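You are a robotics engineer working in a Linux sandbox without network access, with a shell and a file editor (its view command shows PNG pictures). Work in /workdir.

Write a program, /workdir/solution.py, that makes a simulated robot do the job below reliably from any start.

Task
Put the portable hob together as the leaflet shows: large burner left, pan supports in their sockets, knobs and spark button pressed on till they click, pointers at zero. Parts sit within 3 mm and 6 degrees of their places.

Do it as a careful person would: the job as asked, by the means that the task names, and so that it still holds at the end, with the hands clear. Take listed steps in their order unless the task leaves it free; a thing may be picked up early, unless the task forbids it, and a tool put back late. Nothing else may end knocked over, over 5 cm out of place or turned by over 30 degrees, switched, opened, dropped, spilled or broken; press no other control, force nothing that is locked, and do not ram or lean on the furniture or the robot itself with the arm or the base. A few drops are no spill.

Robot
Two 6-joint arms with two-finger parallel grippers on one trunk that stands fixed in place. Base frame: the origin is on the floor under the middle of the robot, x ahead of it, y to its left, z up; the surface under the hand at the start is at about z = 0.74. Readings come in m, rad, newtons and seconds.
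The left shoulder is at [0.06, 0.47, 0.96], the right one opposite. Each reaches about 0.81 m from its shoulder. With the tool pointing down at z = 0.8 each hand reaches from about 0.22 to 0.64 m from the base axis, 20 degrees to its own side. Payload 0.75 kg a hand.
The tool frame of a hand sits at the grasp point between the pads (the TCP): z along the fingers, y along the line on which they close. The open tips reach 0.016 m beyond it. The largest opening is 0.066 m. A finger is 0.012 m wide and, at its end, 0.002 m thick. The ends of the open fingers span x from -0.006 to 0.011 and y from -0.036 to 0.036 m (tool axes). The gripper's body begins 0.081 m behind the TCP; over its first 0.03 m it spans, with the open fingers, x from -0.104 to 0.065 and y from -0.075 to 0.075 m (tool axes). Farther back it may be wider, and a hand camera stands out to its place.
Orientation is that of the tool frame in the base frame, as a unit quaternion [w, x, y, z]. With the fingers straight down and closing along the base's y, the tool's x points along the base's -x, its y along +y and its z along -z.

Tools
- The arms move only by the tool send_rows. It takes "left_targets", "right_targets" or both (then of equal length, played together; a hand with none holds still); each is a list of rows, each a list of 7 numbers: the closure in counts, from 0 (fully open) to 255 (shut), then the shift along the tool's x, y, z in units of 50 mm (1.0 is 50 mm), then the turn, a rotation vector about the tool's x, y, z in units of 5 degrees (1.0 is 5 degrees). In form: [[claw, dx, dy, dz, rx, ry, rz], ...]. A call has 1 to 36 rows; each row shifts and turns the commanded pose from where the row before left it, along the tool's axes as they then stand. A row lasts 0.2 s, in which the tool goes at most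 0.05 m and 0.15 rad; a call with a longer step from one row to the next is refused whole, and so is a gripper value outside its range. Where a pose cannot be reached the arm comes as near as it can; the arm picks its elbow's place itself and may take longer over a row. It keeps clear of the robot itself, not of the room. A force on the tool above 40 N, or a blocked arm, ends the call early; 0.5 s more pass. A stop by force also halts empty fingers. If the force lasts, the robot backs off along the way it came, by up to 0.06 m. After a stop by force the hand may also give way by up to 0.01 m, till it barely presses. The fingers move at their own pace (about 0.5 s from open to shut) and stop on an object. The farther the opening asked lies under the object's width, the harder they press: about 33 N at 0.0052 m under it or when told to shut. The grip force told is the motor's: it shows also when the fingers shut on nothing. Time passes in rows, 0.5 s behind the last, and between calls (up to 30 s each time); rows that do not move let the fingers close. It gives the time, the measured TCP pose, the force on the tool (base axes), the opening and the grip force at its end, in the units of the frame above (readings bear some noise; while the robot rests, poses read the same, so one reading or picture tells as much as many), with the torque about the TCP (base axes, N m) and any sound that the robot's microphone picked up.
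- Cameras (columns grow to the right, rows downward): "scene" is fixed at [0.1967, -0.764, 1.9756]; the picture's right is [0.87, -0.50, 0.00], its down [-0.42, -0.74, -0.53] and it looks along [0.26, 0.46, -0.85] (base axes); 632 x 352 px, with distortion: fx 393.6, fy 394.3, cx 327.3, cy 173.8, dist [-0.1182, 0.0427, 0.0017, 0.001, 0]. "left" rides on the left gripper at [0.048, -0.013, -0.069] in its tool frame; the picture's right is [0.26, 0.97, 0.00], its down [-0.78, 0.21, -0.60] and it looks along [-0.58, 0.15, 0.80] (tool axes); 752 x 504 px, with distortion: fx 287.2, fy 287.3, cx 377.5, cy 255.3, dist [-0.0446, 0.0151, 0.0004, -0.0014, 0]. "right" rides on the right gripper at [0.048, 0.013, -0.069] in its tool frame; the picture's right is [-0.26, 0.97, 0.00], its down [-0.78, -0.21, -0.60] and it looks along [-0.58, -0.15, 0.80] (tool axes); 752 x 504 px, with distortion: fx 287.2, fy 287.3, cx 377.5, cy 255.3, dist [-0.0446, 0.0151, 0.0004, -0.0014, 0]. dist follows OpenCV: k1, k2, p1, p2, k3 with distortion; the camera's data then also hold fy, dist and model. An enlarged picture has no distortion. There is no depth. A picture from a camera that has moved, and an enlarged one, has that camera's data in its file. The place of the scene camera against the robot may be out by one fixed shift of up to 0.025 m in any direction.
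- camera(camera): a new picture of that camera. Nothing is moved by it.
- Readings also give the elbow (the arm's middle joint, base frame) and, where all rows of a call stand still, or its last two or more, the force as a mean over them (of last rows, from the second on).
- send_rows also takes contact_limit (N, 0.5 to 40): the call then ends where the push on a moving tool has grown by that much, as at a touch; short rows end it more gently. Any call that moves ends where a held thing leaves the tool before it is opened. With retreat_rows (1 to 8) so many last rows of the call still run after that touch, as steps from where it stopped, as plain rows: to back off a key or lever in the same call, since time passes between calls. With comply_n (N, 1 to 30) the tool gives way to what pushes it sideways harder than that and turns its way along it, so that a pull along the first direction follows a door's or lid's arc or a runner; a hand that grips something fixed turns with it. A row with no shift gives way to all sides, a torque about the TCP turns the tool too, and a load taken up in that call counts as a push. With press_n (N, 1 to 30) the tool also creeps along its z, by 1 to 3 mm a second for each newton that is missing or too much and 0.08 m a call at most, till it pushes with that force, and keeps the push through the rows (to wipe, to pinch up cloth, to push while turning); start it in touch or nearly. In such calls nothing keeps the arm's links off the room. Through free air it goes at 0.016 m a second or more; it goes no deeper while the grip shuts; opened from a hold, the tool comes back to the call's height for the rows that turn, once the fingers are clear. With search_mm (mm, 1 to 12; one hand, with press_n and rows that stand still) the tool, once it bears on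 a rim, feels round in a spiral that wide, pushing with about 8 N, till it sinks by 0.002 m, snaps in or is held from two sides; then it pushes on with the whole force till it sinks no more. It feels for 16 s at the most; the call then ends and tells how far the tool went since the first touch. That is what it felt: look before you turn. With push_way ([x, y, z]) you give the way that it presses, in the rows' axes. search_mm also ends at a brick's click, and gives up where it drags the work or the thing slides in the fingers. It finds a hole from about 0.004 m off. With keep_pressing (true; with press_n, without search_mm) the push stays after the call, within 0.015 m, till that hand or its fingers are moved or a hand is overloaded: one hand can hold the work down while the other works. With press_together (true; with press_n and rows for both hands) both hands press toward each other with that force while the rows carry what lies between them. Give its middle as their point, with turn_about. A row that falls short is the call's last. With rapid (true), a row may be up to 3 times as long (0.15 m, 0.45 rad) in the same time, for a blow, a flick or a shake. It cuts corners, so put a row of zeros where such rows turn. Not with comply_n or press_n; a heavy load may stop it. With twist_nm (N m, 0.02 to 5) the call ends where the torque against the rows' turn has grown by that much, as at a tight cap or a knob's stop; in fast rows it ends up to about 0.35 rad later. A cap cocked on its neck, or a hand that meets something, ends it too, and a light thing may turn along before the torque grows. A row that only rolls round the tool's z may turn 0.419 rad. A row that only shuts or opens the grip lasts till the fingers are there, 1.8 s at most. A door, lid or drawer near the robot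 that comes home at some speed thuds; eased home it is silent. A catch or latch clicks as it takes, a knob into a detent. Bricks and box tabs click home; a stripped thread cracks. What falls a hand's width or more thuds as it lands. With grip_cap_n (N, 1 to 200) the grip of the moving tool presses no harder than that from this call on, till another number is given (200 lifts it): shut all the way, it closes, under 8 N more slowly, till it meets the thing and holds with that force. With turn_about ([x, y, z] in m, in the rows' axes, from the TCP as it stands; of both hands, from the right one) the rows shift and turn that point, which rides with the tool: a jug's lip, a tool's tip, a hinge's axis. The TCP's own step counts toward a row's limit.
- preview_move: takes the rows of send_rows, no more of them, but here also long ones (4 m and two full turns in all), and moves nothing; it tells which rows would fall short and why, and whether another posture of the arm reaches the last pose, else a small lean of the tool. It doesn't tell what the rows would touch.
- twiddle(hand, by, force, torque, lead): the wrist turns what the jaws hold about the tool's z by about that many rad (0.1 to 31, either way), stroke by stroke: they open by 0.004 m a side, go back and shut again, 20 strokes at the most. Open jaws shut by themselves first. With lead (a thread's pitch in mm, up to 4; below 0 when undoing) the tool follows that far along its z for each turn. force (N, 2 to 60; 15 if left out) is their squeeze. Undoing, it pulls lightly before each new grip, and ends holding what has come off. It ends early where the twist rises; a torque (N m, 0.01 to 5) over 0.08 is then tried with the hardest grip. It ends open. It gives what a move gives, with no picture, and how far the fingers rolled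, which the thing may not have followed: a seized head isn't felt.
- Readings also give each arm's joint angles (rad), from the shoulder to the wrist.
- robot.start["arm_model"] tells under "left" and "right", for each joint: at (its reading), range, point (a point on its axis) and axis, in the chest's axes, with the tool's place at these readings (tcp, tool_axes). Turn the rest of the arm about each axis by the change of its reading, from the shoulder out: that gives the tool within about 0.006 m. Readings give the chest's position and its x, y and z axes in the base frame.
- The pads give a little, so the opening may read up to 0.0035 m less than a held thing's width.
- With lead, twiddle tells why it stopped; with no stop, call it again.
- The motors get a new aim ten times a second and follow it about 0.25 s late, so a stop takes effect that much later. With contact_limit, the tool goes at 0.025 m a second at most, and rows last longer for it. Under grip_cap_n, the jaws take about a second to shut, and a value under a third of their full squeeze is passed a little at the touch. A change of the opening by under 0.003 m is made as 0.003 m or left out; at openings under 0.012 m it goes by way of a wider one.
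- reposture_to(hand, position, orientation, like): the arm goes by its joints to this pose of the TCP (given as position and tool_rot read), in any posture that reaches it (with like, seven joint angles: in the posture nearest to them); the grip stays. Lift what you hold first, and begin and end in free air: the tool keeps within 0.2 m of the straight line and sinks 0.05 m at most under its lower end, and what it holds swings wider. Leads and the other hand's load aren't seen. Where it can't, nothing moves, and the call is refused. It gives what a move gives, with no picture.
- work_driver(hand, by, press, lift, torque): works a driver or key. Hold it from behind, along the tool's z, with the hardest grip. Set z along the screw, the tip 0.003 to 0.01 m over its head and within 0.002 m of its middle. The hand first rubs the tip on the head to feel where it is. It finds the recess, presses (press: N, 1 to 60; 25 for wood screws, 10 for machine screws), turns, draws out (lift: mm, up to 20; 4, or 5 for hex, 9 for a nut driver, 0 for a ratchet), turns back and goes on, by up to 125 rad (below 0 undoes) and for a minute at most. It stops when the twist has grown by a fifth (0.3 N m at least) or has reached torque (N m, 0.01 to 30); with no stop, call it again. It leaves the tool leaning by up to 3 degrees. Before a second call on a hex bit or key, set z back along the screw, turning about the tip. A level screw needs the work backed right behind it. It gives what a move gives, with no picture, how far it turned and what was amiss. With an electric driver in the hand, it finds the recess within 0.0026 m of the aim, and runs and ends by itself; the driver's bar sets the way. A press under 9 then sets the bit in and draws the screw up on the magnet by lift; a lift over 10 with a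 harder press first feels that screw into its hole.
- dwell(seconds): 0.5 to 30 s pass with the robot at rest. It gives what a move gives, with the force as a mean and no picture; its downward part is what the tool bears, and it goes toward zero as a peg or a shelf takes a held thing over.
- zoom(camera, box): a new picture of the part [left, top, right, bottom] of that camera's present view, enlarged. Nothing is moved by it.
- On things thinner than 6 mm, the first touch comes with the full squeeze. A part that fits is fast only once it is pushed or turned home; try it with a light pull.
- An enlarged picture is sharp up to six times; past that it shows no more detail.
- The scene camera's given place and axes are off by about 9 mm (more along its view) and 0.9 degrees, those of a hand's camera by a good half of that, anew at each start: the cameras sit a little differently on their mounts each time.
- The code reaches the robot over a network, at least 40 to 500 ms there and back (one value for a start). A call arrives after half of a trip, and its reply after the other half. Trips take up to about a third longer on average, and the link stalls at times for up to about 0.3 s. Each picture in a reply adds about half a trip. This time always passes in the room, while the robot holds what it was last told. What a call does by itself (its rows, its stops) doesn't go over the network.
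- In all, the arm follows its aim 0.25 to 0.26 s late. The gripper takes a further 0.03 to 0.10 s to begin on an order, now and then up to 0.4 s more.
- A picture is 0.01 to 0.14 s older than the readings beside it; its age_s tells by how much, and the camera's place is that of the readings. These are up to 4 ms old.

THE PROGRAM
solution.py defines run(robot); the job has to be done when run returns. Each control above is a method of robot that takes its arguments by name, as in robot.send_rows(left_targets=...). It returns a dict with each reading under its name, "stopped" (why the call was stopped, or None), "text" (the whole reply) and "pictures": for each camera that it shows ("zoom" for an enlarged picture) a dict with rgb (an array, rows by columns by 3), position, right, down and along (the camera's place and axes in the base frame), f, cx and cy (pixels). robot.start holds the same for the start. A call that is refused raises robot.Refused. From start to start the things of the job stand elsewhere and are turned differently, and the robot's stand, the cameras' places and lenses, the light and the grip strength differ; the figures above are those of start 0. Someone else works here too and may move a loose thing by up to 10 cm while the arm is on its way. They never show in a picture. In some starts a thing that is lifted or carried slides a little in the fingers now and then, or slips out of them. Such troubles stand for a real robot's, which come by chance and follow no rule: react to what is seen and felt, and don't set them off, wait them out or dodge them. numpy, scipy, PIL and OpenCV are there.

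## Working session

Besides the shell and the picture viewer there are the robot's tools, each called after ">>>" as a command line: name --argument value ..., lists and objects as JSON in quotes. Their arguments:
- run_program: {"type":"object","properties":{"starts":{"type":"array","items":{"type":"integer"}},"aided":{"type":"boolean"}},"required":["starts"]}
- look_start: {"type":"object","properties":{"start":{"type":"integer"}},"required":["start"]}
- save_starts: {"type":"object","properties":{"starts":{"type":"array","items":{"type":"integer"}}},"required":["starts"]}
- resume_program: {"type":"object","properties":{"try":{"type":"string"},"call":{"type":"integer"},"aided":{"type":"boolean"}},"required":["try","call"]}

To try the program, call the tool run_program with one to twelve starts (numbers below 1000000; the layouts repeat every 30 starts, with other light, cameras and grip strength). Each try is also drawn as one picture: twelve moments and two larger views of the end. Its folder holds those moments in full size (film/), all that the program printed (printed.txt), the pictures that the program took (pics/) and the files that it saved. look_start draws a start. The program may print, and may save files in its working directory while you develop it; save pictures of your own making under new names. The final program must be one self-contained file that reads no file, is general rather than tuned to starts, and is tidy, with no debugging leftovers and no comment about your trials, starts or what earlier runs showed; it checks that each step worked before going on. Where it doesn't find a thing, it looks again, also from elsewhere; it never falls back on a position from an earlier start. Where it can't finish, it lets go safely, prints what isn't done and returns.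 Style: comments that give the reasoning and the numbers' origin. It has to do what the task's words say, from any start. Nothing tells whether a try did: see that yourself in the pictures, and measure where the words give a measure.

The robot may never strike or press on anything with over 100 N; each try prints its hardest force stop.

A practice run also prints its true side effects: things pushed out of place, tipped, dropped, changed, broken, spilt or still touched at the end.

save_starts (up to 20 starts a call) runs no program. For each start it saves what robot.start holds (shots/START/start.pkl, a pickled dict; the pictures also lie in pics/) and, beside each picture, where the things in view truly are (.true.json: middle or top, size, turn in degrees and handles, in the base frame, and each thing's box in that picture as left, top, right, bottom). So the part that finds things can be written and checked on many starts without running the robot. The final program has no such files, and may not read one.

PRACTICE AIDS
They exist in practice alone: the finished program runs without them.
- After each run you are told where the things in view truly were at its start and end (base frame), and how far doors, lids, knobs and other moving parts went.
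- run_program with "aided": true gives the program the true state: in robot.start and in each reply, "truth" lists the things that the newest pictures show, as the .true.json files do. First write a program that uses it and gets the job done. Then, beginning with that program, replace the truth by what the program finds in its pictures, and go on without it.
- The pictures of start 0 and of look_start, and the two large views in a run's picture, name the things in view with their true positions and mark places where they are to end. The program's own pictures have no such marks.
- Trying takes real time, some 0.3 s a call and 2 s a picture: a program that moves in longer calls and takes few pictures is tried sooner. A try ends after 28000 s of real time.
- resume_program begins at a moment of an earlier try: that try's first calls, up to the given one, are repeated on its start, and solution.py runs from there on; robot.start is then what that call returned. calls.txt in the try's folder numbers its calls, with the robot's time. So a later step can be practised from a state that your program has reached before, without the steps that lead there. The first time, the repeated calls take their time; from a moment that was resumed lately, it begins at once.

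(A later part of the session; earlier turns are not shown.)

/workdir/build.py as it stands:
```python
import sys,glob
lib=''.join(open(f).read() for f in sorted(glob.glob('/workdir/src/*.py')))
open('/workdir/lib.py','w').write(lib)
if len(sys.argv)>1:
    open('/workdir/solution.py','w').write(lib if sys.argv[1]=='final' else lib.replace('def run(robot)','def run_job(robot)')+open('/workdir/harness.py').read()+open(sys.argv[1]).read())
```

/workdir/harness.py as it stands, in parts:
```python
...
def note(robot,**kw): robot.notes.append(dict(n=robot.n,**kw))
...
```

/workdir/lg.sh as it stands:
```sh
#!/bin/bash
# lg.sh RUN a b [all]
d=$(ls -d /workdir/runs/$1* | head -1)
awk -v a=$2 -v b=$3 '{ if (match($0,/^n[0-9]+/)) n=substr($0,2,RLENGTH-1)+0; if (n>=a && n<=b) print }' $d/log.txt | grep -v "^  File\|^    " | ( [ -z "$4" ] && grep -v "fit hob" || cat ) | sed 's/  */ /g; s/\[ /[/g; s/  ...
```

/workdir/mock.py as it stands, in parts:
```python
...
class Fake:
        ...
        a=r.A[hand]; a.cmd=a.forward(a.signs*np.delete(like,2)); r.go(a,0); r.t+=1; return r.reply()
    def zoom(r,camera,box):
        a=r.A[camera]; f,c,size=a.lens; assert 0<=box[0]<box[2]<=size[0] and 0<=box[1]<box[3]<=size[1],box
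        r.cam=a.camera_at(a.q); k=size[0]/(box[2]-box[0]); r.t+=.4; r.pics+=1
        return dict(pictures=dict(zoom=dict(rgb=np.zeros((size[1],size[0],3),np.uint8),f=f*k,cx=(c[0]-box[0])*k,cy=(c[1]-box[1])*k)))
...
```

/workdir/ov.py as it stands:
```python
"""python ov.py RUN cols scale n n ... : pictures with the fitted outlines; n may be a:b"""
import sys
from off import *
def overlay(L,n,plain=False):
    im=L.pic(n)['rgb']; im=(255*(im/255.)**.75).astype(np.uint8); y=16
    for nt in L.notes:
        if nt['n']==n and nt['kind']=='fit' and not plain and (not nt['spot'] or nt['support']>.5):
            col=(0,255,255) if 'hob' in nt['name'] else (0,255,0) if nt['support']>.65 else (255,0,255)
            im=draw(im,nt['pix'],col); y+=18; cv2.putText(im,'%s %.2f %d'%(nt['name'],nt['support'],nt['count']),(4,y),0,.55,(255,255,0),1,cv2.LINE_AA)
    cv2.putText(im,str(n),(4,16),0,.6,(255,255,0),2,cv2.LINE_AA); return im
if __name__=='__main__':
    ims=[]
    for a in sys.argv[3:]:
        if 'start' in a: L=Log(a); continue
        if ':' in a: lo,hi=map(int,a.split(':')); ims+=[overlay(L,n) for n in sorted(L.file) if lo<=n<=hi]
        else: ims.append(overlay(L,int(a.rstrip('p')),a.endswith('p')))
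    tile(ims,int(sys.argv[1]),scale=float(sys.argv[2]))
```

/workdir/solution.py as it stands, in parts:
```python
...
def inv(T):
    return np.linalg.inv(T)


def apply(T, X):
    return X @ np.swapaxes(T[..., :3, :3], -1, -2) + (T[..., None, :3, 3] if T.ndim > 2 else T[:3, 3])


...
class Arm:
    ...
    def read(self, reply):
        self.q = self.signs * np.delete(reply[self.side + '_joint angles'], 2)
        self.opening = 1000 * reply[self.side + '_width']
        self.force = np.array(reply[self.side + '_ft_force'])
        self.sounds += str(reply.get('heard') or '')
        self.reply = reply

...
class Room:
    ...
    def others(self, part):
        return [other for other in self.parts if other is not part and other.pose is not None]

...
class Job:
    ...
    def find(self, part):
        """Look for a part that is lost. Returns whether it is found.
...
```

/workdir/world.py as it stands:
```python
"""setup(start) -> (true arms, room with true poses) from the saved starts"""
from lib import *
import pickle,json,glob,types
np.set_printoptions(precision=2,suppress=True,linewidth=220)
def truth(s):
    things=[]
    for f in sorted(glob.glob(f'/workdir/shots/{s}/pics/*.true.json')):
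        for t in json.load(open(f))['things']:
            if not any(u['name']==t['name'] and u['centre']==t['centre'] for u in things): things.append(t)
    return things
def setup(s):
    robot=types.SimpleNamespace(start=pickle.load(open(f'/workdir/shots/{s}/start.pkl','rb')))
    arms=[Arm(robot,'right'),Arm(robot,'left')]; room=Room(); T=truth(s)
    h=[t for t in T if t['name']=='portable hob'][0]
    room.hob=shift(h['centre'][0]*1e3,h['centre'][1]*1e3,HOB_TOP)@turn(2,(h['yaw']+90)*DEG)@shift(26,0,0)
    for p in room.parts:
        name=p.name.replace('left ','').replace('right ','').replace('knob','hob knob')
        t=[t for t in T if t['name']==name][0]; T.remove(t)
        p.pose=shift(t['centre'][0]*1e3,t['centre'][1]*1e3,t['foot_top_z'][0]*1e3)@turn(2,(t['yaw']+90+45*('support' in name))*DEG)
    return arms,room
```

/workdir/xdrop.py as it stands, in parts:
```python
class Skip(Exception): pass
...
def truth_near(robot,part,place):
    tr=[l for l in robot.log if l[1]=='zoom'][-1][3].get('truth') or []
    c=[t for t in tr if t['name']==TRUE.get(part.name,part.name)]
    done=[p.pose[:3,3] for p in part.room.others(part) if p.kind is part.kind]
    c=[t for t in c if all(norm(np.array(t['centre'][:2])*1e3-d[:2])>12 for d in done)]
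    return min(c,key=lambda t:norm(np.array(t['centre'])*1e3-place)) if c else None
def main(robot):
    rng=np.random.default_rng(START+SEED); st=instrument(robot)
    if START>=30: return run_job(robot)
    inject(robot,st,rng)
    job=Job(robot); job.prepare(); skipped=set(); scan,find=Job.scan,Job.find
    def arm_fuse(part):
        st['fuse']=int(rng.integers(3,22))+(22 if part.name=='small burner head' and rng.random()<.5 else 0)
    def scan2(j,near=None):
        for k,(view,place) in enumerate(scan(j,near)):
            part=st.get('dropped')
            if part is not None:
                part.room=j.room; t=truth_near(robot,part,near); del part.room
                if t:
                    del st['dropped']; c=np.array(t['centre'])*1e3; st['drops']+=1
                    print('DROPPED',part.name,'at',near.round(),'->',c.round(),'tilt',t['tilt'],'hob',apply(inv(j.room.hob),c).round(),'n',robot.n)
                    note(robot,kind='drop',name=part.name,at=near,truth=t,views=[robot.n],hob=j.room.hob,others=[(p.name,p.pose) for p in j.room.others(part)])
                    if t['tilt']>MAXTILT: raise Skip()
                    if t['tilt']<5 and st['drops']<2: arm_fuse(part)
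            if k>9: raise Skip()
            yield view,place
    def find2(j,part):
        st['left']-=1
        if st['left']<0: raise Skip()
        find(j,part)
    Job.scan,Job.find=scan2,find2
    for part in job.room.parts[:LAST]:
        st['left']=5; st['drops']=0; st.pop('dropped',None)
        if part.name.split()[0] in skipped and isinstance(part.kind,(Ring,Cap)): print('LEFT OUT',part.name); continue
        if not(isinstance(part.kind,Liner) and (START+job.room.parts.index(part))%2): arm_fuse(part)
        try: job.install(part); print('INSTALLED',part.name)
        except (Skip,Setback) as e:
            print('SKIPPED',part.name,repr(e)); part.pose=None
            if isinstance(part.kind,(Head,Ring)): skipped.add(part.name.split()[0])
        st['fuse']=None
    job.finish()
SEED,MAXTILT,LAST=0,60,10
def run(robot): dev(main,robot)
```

View /workdir/v/m.png

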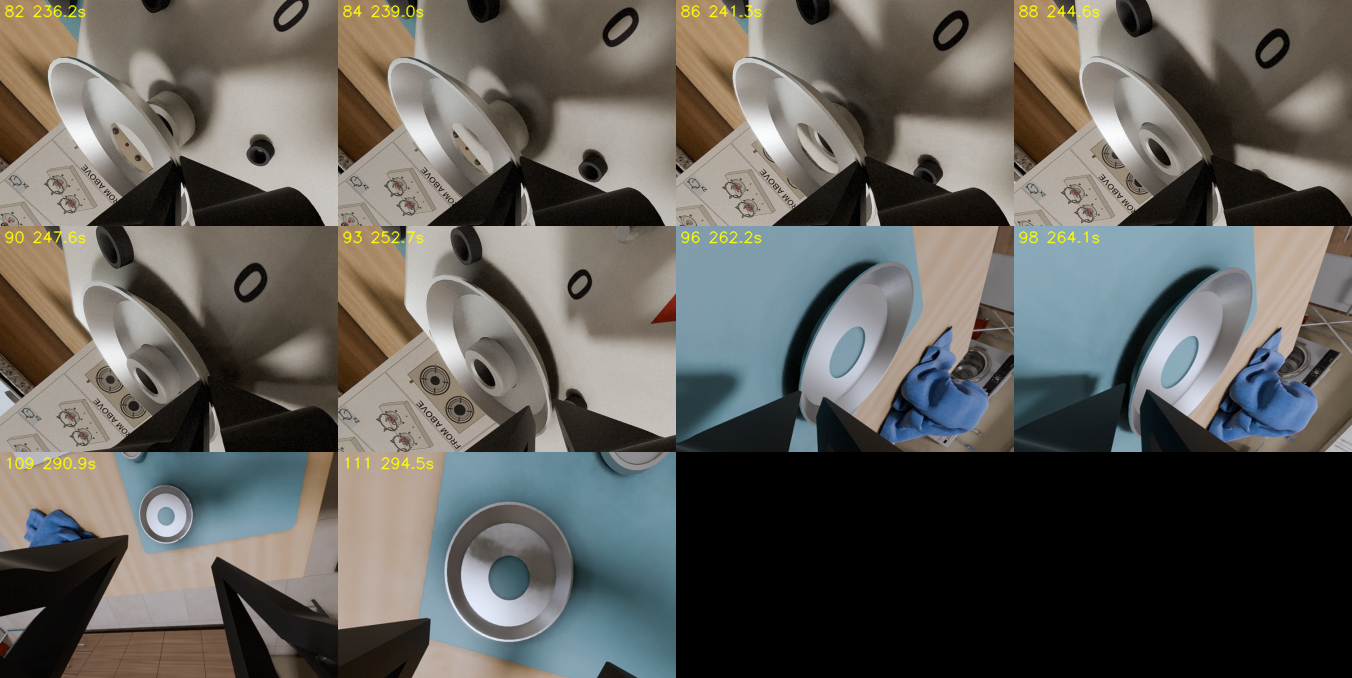

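```bash
cd /workdir && cp solution.py solution_026.py && python - <<'EOF'
s=open('xdrop.py').read()
a=s.index("    def scan2"); b=s.index("    def find2")
s=s[:a]+'''    def stock2(j,view):
        part=st.get('dropped')
        if part is not None and part.lost_at is not None:
            near=part.lost_at; part.room=j.room; t=truth_near(robot,part,near); del part.room
            if t:
                del st['dropped']; c=np.array(t['centre'])*1e3; st['drops']+=1
                print('DROPPED',part.name,'at',near.round(),'->',c.round(),'tilt',t['tilt'],'hob',apply(inv(j.room.hob),c).round(),'n',robot.n)
                note(robot,kind='drop',name=part.name,at=near,truth=t,views=[robot.n],hob=j.room.hob,others=[(p.name,p.pose) for p in j.room.others(part)])
                if t['tilt']>MAXTILT: raise Skip()
                if t['tilt']<5 and st['drops']<DROPS: arm_fuse(part)
        st['looks']+=1
        if st['looks']>14 or robot.n>950: raise Skip()
        stock(j,view)
'''+s[b:]
s=s.replace("scan,find=Job.scan,Job.find","stock,find=Job.take_stock,Job.find").replace("Job.scan,Job.find=scan2,find2","Job.take_stock,Job.find=stock2,find2")
s=s.replace("        find(j,part)\n","        st['looks']=0; return find(j,part)\n").replace("st['left']=5;","st['left']=4; st['looks']=0;")
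s=s.replace("    for part in job.room.parts[:LAST]:\n","    for part in job.room.parts[:LAST]:\n        if robot.n>900: break\n")
s=s.replace("SEED,MAXTILT,LAST=0,60,10","SEED,MAXTILT,LAST,DROPS=100,100,13,1")
open('xdrop.py','w').write(s)
EOF
python build.py xdrop.py && sed -i 's/^    def zoom(r,camera,box):/    def zoom(r,camera,box):/' mock.py && (timeout 400 python mock.py 5 2>&1 | tail -4 | cut -c1-200); grep -c "INSTALLED" /tmp/mock/m_start5/log.txt; grep "Traceback\|SKIPPED" /tmp/mock/m_start5/log.txt | head
```

```text
calls 552 cpu 102
start 5 time 923 calls 277 pics 265 not seated: ['left drip liner', 'small burner head', 'large burner head', 'large flame ring', 'small flame ring', 'large burner cap', 'small burner cap', 'right pan
2
SKIPPED left drip liner Skip()
SKIPPED small burner head Skip()
SKIPPED large burner head Skip()
SKIPPED right pan support Skip()
SKIPPED right knob Skip()
SKIPPED spark button Skip()
SKIPPED left knob Skip()
```

>>> run_program --starts '[8,9,22,25]' --aided true

```text
start 8: the program ran to its end; ended at 1703 s after 608 calls; force stops 0; side effects: none; picture: runs/027_start8/film.png
truly, at the start (base frame, m): portable hob middle [0.566, -0.105, 0.776], turned -90.0 degrees; drip liner middle [0.472, 0.287, 0.755], turned -91.0 degrees; large burner head middle [0.585, 0.16, 0.765], turned -91.0 degrees; large flame ring middle [0.544, -0.359, 0.756], turned -87.0 degrees; large burner cap middle [0.457, -0.363, 0.754], turned -87.0 degrees; pan support middle [0.425, -0.488, 0.779], turned -87.0 degrees; drip liner middle [0.632, 0.284, 0.755], turned -91.0 degrees; small burner head middle [0.67, 0.159, 0.765], turned -91.0 degrees; small flame ring middle [0.38, -0.366, 0.756], turned -87.0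 degrees; small burner cap middle [0.626, -0.355, 0.754], turned -87.0 degrees; pan support middle [0.595, -0.481, 0.779], turned -87.0 degrees; hob knob middle [0.51, 0.156, 0.761], turned -66.0 degrees; hob knob middle [0.415, 0.158, 0.761], turned -131.0 degrees; spark button middle [0.463, 0.197, 0.757], turned 179.0 degrees; pan support board middle [0.508, -0.442, 0.744], turned -87.0 degrees; portable hob leaflet middle [0.835, -0.178, 0.873], turned -93.0 degrees
truly, at the end (base frame, m): portable hob middle [0.566, -0.105, 0.776], turned -90.0 degrees; drip liner middle [0.593, -0.016, 0.804], turned -53.0 degrees; large burner head middle [0.592, -0.015, 0.814], turned -59.0 degrees; large burner cap middle [0.593, -0.015, 0.842], turned -143.0 degrees; pan support middle [0.592, -0.195, 0.828], turned 179.0 degrees; drip liner middle [0.592, -0.195, 0.804], turned -69.0 degrees; small burner head middle [0.591, -0.195, 0.814], turned -147.0 degrees; small flame ring middle [0.591, -0.195, 0.833], turned -2.0 degrees; small burner cap middle [0.591, -0.195, 0.842], turned -83.0 degrees; pan support middle [0.592, -0.015, 0.828], turned -90.0 degrees; hob knob middle [0.472, -0.015, 0.812], turned -90.0 degrees; hob knob middle [0.471, -0.195, 0.812], turned -90.0 degrees; spark button middle [0.472, -0.105, 0.808], turned -141.0 degrees; pan support board middle [0.508, -0.442, 0.744], turned -87.0 degrees; drip liner board middle [0.551, 0.241, 0.752], turned -91.0 degrees
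calls 608 cpu 437

start 9: the program ran to its end; ended at 2454 s after 878 calls; force stops 0; side effects: none; picture: runs/027_start9/film.png
truly, at the start (base frame, m): portable hob middle [0.572, -0.111, 0.776], turned -89.0 degrees; drip liner middle [0.454, 0.282, 0.755], turned -87.0 degrees; large burner head middle [0.576, 0.164, 0.765], turned -87.0 degrees; large flame ring middle [0.567, -0.358, 0.756], turned -90.0 degrees; large burner cap middle [0.479, -0.358, 0.754], turned -90.0 degrees; pan support middle [0.442, -0.482, 0.779], turned -90.0 degrees; drip liner middle [0.614, 0.291, 0.755], turned -87.0 degrees; small burner head middle [0.661, 0.169, 0.765], turned -87.0 degrees; small flame ring middle [0.402, -0.358, 0.756], turned -90.0 degrees; small burner cap middle [0.649, -0.358, 0.754], turned -90.0 degrees; pan support middle [0.612, -0.482, 0.779], turned -90.0 degrees; hob knob middle [0.501, 0.155, 0.761], turned -62.0 degrees; hob knob middle [0.407, 0.149, 0.761], turned -127.0 degrees; spark button middle [0.452, 0.192, 0.757], turned -177.0 degrees; drip liner board middle [0.537, 0.242, 0.752], turned -87.0 degrees; pan support board middle [0.527, -0.44, 0.744], turned -90.0 degrees
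truly, at the end (base frame, m): portable hob middle [0.572, -0.111, 0.776], turned -89.0 degrees; drip liner middle [0.601, -0.199, 0.804], turned -180.0 degrees; large burner head middle [0.596, -0.021, 0.814], turned 22.0 degrees; large flame ring middle [0.621, -0.181, 0.825], turned -87.0 degrees; large burner cap middle [0.48, -0.358, 0.754], turned -90.0 degrees; pan support middle [0.6, -0.2, 0.828], turned -179.0 degrees; drip liner middle [0.596, -0.021, 0.804], turned -147.0 degrees; small burner head middle [0.6, -0.201, 0.814], turned -85.0 degrees; small flame ring middle [0.333, -0.342, 0.748], turned -102.0 degrees; small burner cap middle [0.65, -0.359, 0.754], turned -90.0 degrees; pan support middle [0.596, -0.02, 0.828], turned -89.0 degrees; hob knob middle [0.481, 0.103, 0.755], turned -152.0 degrees; hob knob middle [0.408, 0.148, 0.761], turned -126.0 degrees; spark button middle [0.478, -0.113, 0.808], turned -118.0 degrees; pan support board middle [0.528, -0.44, 0.744], turned -90.0 degrees; drip liner board middle [0.537, 0.241, 0.752], turned -87.0 degrees
calls 878 cpu 724

start 22: the program ran to its end; ended at 1358 s after 581 calls; force stops 0; side effects: none; picture: runs/027_start22/film.png
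truly, at the start (base frame, m): portable hob middle [0.555, -0.107, 0.776], turned -88.0 degrees; drip liner middle [0.46, 0.28, 0.755], turned -89.0 degrees; large burner head middle [0.577, 0.157, 0.765], turned -89.0 degrees; large flame ring middle [0.567, -0.358, 0.756], turned -90.0 degrees; large burner cap middle [0.479, -0.358, 0.754], turned -90.0 degrees; pan support middle [0.442, -0.482, 0.779], turned -90.0 degrees; drip liner middle [0.62, 0.283, 0.755], turned -89.0 degrees; small burner head middle [0.662, 0.158, 0.765], turned -89.0 degrees; small flame ring middle [0.402, -0.358, 0.756], turned -90.0 degrees; small burner cap middle [0.649, -0.358, 0.754], turned -90.0 degrees; pan support middle [0.612, -0.482, 0.779], turned -90.0 degrees; hob knob middle [0.502, 0.151, 0.761], turned -64.0 degrees; hob knob middle [0.407, 0.149, 0.761], turned -129.0 degrees; spark button middle [0.454, 0.19, 0.757], turned -179.0 degrees; drip liner board middle [0.541, 0.237, 0.752], turned -89.0 degrees; pan support board middle [0.527, -0.44, 0.744], turned -90.0 degrees
truly, at the end (base frame, m): portable hob middle [0.555, -0.107, 0.776], turned -88.0 degrees; drip liner middle [0.584, -0.196, 0.804], turned 153.0 degrees; large burner head middle [0.578, -0.016, 0.814], turned -77.0 degrees; large flame ring middle [0.578, -0.016, 0.833], turned -116.0 degrees; large burner cap middle [0.577, -0.017, 0.842], turned -144.0 degrees; pan support middle [0.584, -0.196, 0.828], turned 2.0 degrees; drip liner middle [0.579, -0.016, 0.804], turned -88.0 degrees; small burner head middle [0.584, -0.196, 0.814], turned -140.0 degrees; small flame ring middle [0.583, -0.195, 0.833], turned -12.0 degrees; small burner cap middle [0.583, -0.195, 0.842], turned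 -88.0 degrees; pan support middle [0.578, -0.016, 0.828], turned -88.0 degrees; hob knob middle [0.481, 0.034, 0.81], turned 36.0 degrees; hob knob middle [0.464, -0.201, 0.812], turned -87.0 degrees; spark button middle [0.461, -0.111, 0.808], turned -130.0 degrees; pan support board middle [0.527, -0.44, 0.744], turned -90.0 degrees; drip liner board middle [0.541, 0.236, 0.752], turned -89.0 degrees
calls 581 cpu 384

start 25: the program ran to its end; ended at 2382 s after 806 calls; force stops 0; side effects: none; picture: runs/027_start25/film.png
truly, at the start (base frame, m): portable hob middle [0.547, -0.105, 0.776], turned -90.0 degrees; drip liner middle [0.467, 0.285, 0.755], turned -88.0 degrees; large burner head middle [0.587, 0.164, 0.765], turned -88.0 degrees; large flame ring middle [0.549, -0.358, 0.756], turned -88.0 degrees; large burner cap middle [0.461, -0.361, 0.754], turned -88.0 degrees; pan support middle [0.428, -0.486, 0.779], turned -88.0 degrees; drip liner middle [0.627, 0.291, 0.755], turned -88.0 degrees; small burner head middle [0.672, 0.167, 0.765], turned -88.0 degrees; small flame ring middle [0.384, -0.363, 0.756], turned -88.0 degrees; small burner cap middle [0.631, -0.356, 0.754], turned -88.0 degrees; pan support middle [0.598, -0.481, 0.779], turned -88.0 degrees; hob knob middle [0.512, 0.157, 0.761], turned -63.0 degrees; hob knob middle [0.417, 0.154, 0.761], turned -128.0 degrees; spark button middle [0.463, 0.195, 0.757], turned -178.0 degrees; pan support board middle [0.512, -0.441, 0.744], turned -88.0 degrees; drip liner board middle [0.549, 0.243, 0.752], turned -88.0 degrees
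truly, at the end (base frame, m): portable hob middle [0.547, -0.105, 0.776], turned -90.0 degrees; drip liner middle [0.573, -0.195, 0.804], turned -54.0 degrees; large burner head middle [0.573, -0.015, 0.814], turned -52.0 degrees; large flame ring middle [0.573, -0.014, 0.833], turned -118.0 degrees; large burner cap middle [0.573, -0.014, 0.842], turned 123.0 degrees; pan support middle [0.573, -0.195, 0.828], turned 180.0 degrees; drip liner middle [0.574, -0.015, 0.804], turned -86.0 degrees; small burner head middle [0.572, -0.195, 0.814], turned -92.0 degrees; small burner cap middle [0.625, -0.323, 0.754], turned -81.0 degrees; pan support middle [0.573, -0.015, 0.828], turned -90.0 degrees; hob knob middle [0.453, -0.195, 0.812], turned -90.0 degrees; hob knob middle [0.453, -0.015, 0.812], turned -90.0 degrees; spark button middle [0.453, -0.105, 0.808], turned -132.0 degrees; pan support board middle [0.512, -0.441, 0.744], turned -88.0 degrees; drip liner board middle [0.549, 0.243, 0.752], turned -88.0 degrees
calls 806 cpu 1048
```

```bash
cd /workdir; for s in 8 9 22 25; do echo == $s; grep "DROPPED\|SKIPPED\|INSTALLED\|SURVEY\|LEFT OUT\|^[a-z ]*: " runs/027_start$s/log.txt | grep -v INJECTED | sed 's/  */ /g; s/\[ /[/g; s/ burner//; s/array//; s/guess//; s/ t[0-9]* SURVEY/ S/' | cut -c1-150 | awk '/^INSTALLED/{printf " +%s_%s\n",$2,$3; next} {print}' | head -60; done | grep -v "tilt 0 az.*tilt 0 az 0 | true.*, 0)$" | cut -c1-150
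```

```text
== 8
DROPPED right drip liner at [643. 273. 769.] -> [632. 282. 755.] tilt 0 hob [26. 400. -42.] n 58
 +right_drip
 +left_drip
DROPPED small head at [592. -14. 817.] -> [592. -16. 814.] tilt 0 hob [-9. 101. 17.] n 161
 +small_head
DROPPED large head at [596. 147. 776.] -> [586. 160. 765.] tilt 0 hob [-18. 277. -32.] n 202
 +large_head
DROPPED large flame ring at [549. -368. 764.] -> [545. -358. 756.] tilt 0 hob [-51. -242. -41.] n 243
 +large_flame
DROPPED small flame ring at [382. -374. 764.] -> [378. -367. 756.] tilt 0 hob [-218. -253. -41.] n 281
 +small_flame
DROPPED large cap at [461. -373. 907.] -> [461. -361. 754.] tilt 0 hob [-135. -246. -43.] n 320
 +large_cap
 +small_cap
DROPPED left pan support at [600. -494. 842.] -> [594. -479. 779.] tilt 0 hob [0. -362. -18.] n 377
 +left_pan
DROPPED right pan support at [535. -369. 884.] -> [483. -414. 779.] tilt 0 hob [-112. -299. -18.] n 417
 +right_pan
DROPPED right knob at [426. 149. 768.] -> [414. 158. 761.] tilt 0 hob [-190. 272. -36.] n 456
 +right_knob
DROPPED spark button at [474. 185. 768.] -> [464. 196. 757.] tilt 0 hob [-141. 311. -40.] n 522
 +spark_button
DROPPED left knob at [508. 37. 833.] -> [516. 133. 761.] tilt 0 hob [-88. 249. -36.] n 563
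 +left_knob
== 9
 +right_drip
DROPPED left drip liner at [632. 167. 837.] -> [619. 252. 755.] tilt 0 hob [20. 368. -42.] n 105
left drip liner: it is not where it was expected
 +left_drip
DROPPED small head at [622. 6. 836.] -> [655. 103. 756.] tilt 0 hob [55. 219. -41.] n 158
 +small_head
DROPPED large head at [585. 160. 845.] -> [559. 159. 775.] tilt 81 hob [-41. 276. -22.] n 222
n229 S large head [225, 227, 229]  [568. 152. 752.] tilt 86 az -162 -> [565. 153. 773.] tilt 81 az -162 | true (([559., 159., 775.]), 81)
 +large_head
DROPPED large flame ring at [618. -101. 858.] -> [618. -183. 826.] tilt 59 hob [14. -66. 29.] n 266
n279 S large flame ring [275, 277, 279]  [632. -184. 822.] tilt 61 az -151 -> False | true (([618., -183., 826.]), 59)
n303 S large flame ring [299, 301, 303]  [633. -180. 816.] tilt 72 az -139 -> False | true (([618., -183., 826.]), 59)
SKIPPED large flame ring Skip()
DROPPED small flame ring at [406. -360. 794.] -> [401. -357. 756.] tilt 0 hob [-205. -238. -41.] n 336
small flame ring: it does not go in
small flame ring: it does not go in
small flame ring: it does not go in
n567 S small flame ring [563, 565, 567]  [348. -351. 754.] tilt 0 az 0 -> [349. -351. 754.] tilt 16 az -179 | true (([346., -347., 752.]), 17)
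small flame ring: it does not go in
SKIPPED small flame ring Skip()
LEFT OUT large cap
LEFT OUT small cap
DROPPED left pan support at [611. -486. 858.] -> [613. -482. 779.] tilt 0 hob [6. -365. -18.] n 647
 +left_pan
DROPPED right pan support at [444. -484. 764.] -> [441. -482. 779.] tilt 0 hob [-166. -363. -18.] n 684
 +right_pan
DROPPED right knob at [508. 54. 835.] -> [481. 103. 755.] tilt 99 hob [-119. 221. -42.] n 725
SKIPPED right knob Skip()
DROPPED spark button at [456. 187. 769.] -> [450. 193. 757.] tilt 0 hob [-149. 311. -40.] n 791
 +spark_button
DROPPED left knob at [414. 145. 770.] -> [408. 148. 761.] tilt 0 hob [-192. 267. -36.] n 833
SKIPPED left knob Skip()
== 22
DROPPED right drip liner at [579. -4. 844.] -> [545. 89. 800.] tilt 20 hob [-38. 210. 3.] n 65
n82 S right drip liner [78, 80, 82]  [552. 77. 800.] tilt 20 az 90 -> [553. 76. 800.] tilt 20 az 91 | true (([545., 89., 800.]), 20)
 +right_drip
 +left_drip
 +small_head
DROPPED large head at [596. 60. 834.] -> [584. 120. 764.] tilt 0 hob [2. 241. -33.] n 183
 +large_head
DROPPED large flame ring at [582. -344. 859.] -> [569. -360. 756.] tilt 0 hob [-19. -239. -41.] n 225
 +large_flame
DROPPED small flame ring at [399. -370. 763.] -> [400. -359. 756.] tilt 0 hob [-188. -236. -41.] n 265
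 +small_flame
DROPPED large cap at [479. -371. 799.] -> [477. -359. 754.] tilt 0 hob [-111. -237. -43.] n 304
 +large_cap
DROPPED small cap at [648. -374. 765.] -> [650. -358. 754.] tilt 0 hob [62. -238. -43.] n 342
 +small_cap
DROPPED left pan support at [637. -186. 877.] -> [647. -261. 799.] tilt 27 hob [60. -141. 2.] n 382
n395 S left pan support [391, 393, 395]  [648. -277. 799.] tilt 27 az -46 -> [647. -276. 798.] tilt 27 az -45 | true (([647., -261., 799.]), 27)
 +left_pan
DROPPED right pan support at [440. -492. 763.] -> [444. -480. 779.] tilt 0 hob [-146. -357. -18.] n 427
 +right_pan
DROPPED right knob at [447. 86. 819.] -> [424. 130. 761.] tilt 0 hob [-158. 253. -36.] n 466
n473 S right knob [469, 471, 473]  [431. 119. 749.] tilt 9 az -105 -> [431. 119. 757.] tilt 0 az 0 | true (([424., 130., 761.]), 0)
 +right_knob
DROPPED spark button at [462. 176. 768.] -> [453. 190. 757.] tilt 0 hob [-128. 313. -40.] n 536
 +spark_button
DROPPED left knob at [461. -31. 830.] -> [481. 34. 810.] tilt 125 hob [-102. 156. 13.] n 580
SKIPPED left knob Skip()
== 25
 +right_drip
DROPPED left drip liner at [622. 269. 850.] -> [620. 296. 755.] tilt 0 hob [52. 391. -42.] n 106
 +left_drip
 +small_head
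DROPPED large head at [584. 175. 855.] -> [586. 165. 765.] tilt 0 hob [17. 260. -32.] n 190
 +large_head
DROPPED large flame ring at [564. -319. 865.] -> [546. -356. 756.] tilt 0 hob [-29. -260. -41.] n 231
 +large_flame
DROPPED small flame ring at [558. -202. 854.] -> [521. -252. 809.] tilt 14 hob [-52. -156. 12.] n 270
n277 S small flame ring [273, 275, 277]  [522. -242. 811.] tilt 15 az -119 -> [522. -244. 812.] tilt 14 az -112 | true (([521., -252., 809.]), 14)
 +small_flame
DROPPED large cap at [464. -353. 795.] -> [459. -362. 754.] tilt 0 hob [-116. -265. -43.] n 310
 +large_cap
DROPPED small cap at [602. -247. 863.] -> [625. -323. 754.] tilt 0 hob [51. -228. -43.] n 350
n360 S small cap [352, 354, 356, 358, 360]  [627. -319. 752.] tilt 0 az 0 -> False | true (([625., -323., 754.]), 0)
n372 S small cap [364, 366, 368, 370, 372]  [626. -317. 752.] tilt 0 az 0 -> False | true (([625., -323., 754.]), 0)
n383 S small cap [377, 379, 381, 383]  [624. -318. 756.] tilt 39 az -177 -> [629. -313. 752.] tilt 0 az 0 | true (([625., -323., 754.]), 0)
small cap: it is not where it was expected
n397 S small cap [389, 391, 393, 395, 397]  [627. -318. 752.] tilt 0 az 0 -> False | true (([625., -323., 754.]), 0)
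n409 S small cap [401, 403, 405, 407, 409]  [627. -319. 752.] tilt 0 az 0 -> False | true (([625., -323., 754.]), 0)
n422 S small cap [414, 416, 418, 420, 422]  [629. -326. 779.] tilt 30 az -152 -> False | true (([625., -323., 754.]), 0)
n434 S small cap [426, 428, 430, 432, 434]  [626. -318. 752.] tilt 0 az 0 -> False | true (([625., -323., 754.]), 0)
n447 S small cap [439, 441, 443, 445, 447]  [752. -250. 743.] tilt 66 az 171 -> False | true (([625., -323., 754.]), 0)
n458 S small cap [452, 454, 456, 458]  [627. -318. 772.] tilt 29 az -8 -> [631. -312. 751.] tilt 0 az 0 | true (([625., -323., 754.]), 0)
small cap: it is not where it was expected
n474 S small cap [466, 468, 470, 472, 474]  [628. -318. 769.] tilt 25 az 177 -> False | true (([625., -323., 754.]), 0)
n487 S small cap [479, 481, 483, 485, 487]  [619. -317. 789.] tilt 27 az -34 -> False | true (([625., -323., 754.]), 0)
n496 S small cap [492, 494, 496]  [628. -326. 781.] tilt 32 az -158 -> [630. -313. 752.] tilt 0 az 0 | true (([625., -323., 754.]), 0)
small cap: it is not where it was expected
n510 S small cap [502, 504, 506, 508, 510]  [626. -318. 752.] tilt 0 az 0 -> False | true (([625., -323., 754.]), 0)
n523 S small cap [515, 517, 519, 521, 523]  [609. -318. 794.] tilt 61 az 166 -> False | true (([625., -323., 754.]), 0)
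n536 S small cap [528, 530, 532, 534, 536]  [627. -325. 780.] tilt 38 az -19 -> False | true (([625., -323., 754.]), 0)
n551 S small cap [543, 545, 547, 549, 551]  [627. -318. 752.] tilt 0 az 0 -> False | true (([625., -323., 754.]), 0)
n564 S small cap [556, 558, 560, 562, 564]  [626. -317. 771.] tilt 27 az -9 -> [630. -314. 753.] tilt 0 az 0 | true (([625., -323., 754.]), 0)
small cap: it is not where it was expected
SKIPPED small cap Skip()
DROPPED left pan support at [606. -474. 771.] -> [599. -483. 779.] tilt 0 hob [23. -388. -18.] n 580
 +left_pan
DROPPED right pan support at [437. -478. 831.] -> [429. -488. 779.] tilt 0 hob [-147. -391. -18.] n 620
 +right_pan
DROPPED right knob at [450. 49. 810.] -> [453. 41. 811.] tilt 0 hob [-117. 138. 14.] n 682
 +right_knob
DROPPED spark button at [466. 182. 882.] -> [460. 193. 757.] tilt 0 hob [-109. 290. -40.] n 730
 +spark_button
DROPPED left knob at [454. 6. 837.] -> [461. 35. 811.] tilt 0 hob [-109. 132. 14.] n 774
n781 S left knob [777, 779, 781]  [454. 36. 817.] tilt 37 az -127 -> [458. 43. 810.] tilt 0 az 0 | true (([461., 35., 811.]), 0)
 +left_knob
```

```bash
cd /workdir && python ov.py 4 0.48 027_start25 350p 352p 354p 356p 358p 360p 383p 385 && ./lg.sh 027_start25 383 388 | cut -c1-150
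```

```text
n383 t921 SURVEY small burner cap [377, 379, 381, 383] guess [624. -318. 756.] tilt 39 az -177 -> [629. -313. 752.] tilt 0 az 0 | true (array([625., -
n383 t921 SEATED? small burner cap False [139.7 -90.1 0.]
n383 t921 ROUTE small burner cap right az 65 lean 16 top -> az 76 lean 16 top [0. -90. 38.5]
n384 t934 mv r 2 by [26.1 104.8 -78.1] err [-2.2 0.6 -2.4] dq [2 -1 9 -1 -4 -1] F [0 0 1] w 57.8
n385 t934 fit Cap22 sup 0.40 n 38 d [-0. -0.1 -0.] [-1.2 -4.5 0.5]
small burner cap: it is not where it was expected
n386 t937 mv r 2 by [-8.3 -15.2 163.6] err [-0.8 0.9 0.9] dq [1 -3 3 2 0 -5] F [1 0 -4] w 66.0
n386 t937 GO_OVER right [629. -313. 797.] True
n387 t937 stock [('small burner cap', [627.0, -318.0, 746.0], 0)]
n388 t942 mv r 1 by [7. -9.1 -45.4] err [-0.8 1.1 0.1] dq [1 -6 10 2 -6 2] F [-11 -1 -2] w 66.0
n388 t942 GO_OVER right [627. -318. 752.] True
```

View /workdir/v/m.png

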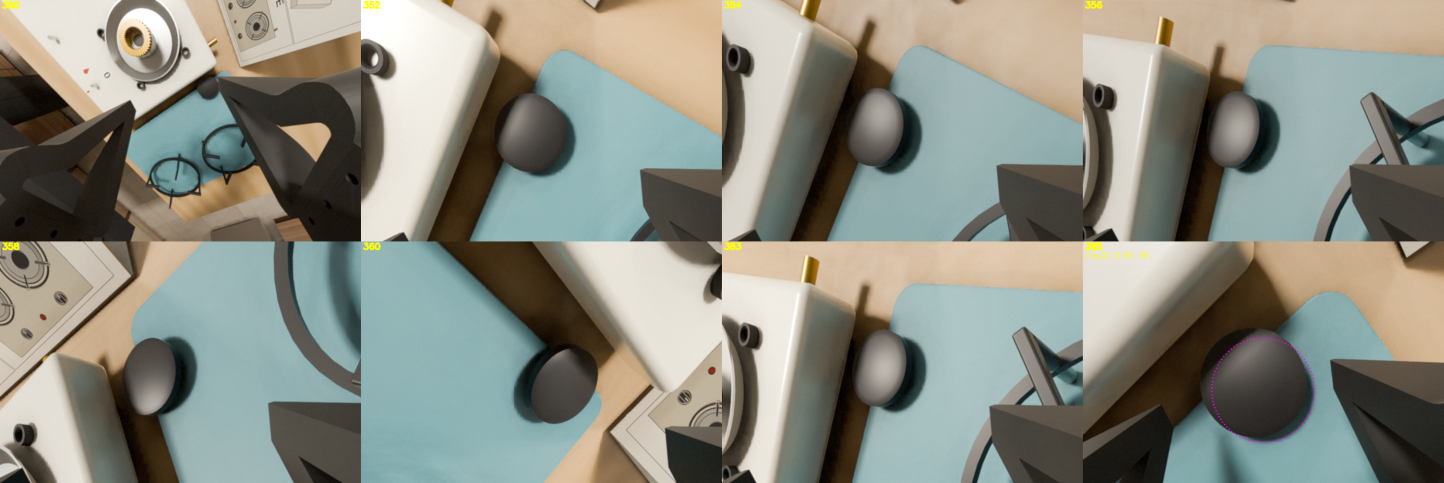

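```bash
cd /workdir && diff -rq src src_026; python build.py final && cmp solution.py solution_026.py && echo same && wc -l solution.py && ls
```

```text
same
1835 solution.py
a1.py
a2.py
a3.py
a4.py
asl.py
ba.py
ba2.py
build.py
cal.py
cal0_left.pkl
cal0_right.pkl
cands.pkl
dev
dr.py
ds.py
e1.py
e2.py
e3.py
e4.py
e5.py
e6.py
e7.py
e8.py
e9.py
endpics.py
ev.py
ev1.py
ev10.py
ev11.py
ev12.py
ev13.py
ev2.py
ev3.py
ev4.py
ev5.py
ev6.py
ev7.py
ev8.py
ev9.py
fin.py
fing.py
geo.py
harness.py
judge.py
lagfit.py
lagfit2.py
lagfit3.py
lagfit4.py
lg.sh
lib.py
mc.py
mc2.py
mc3.py
mc4.py
mc5.py
mock.py
mont.py
mounts.py
off.py
ov.py
pics
runs
shots
side.py
sm.py
solution.py
solution_026.py
src
src_016
src_020
src_022
src_024
src_026
start0
study.pkl
study.py
study2.py
t.py
t2.py
tab.py
tr.py
v
views.pkl
views2.pkl
world.py
x1.py
x2.py
x3.py
x4.py
x5.py
xall.py
xdrop.py
xlie.py
xs.py
zseq.py
```

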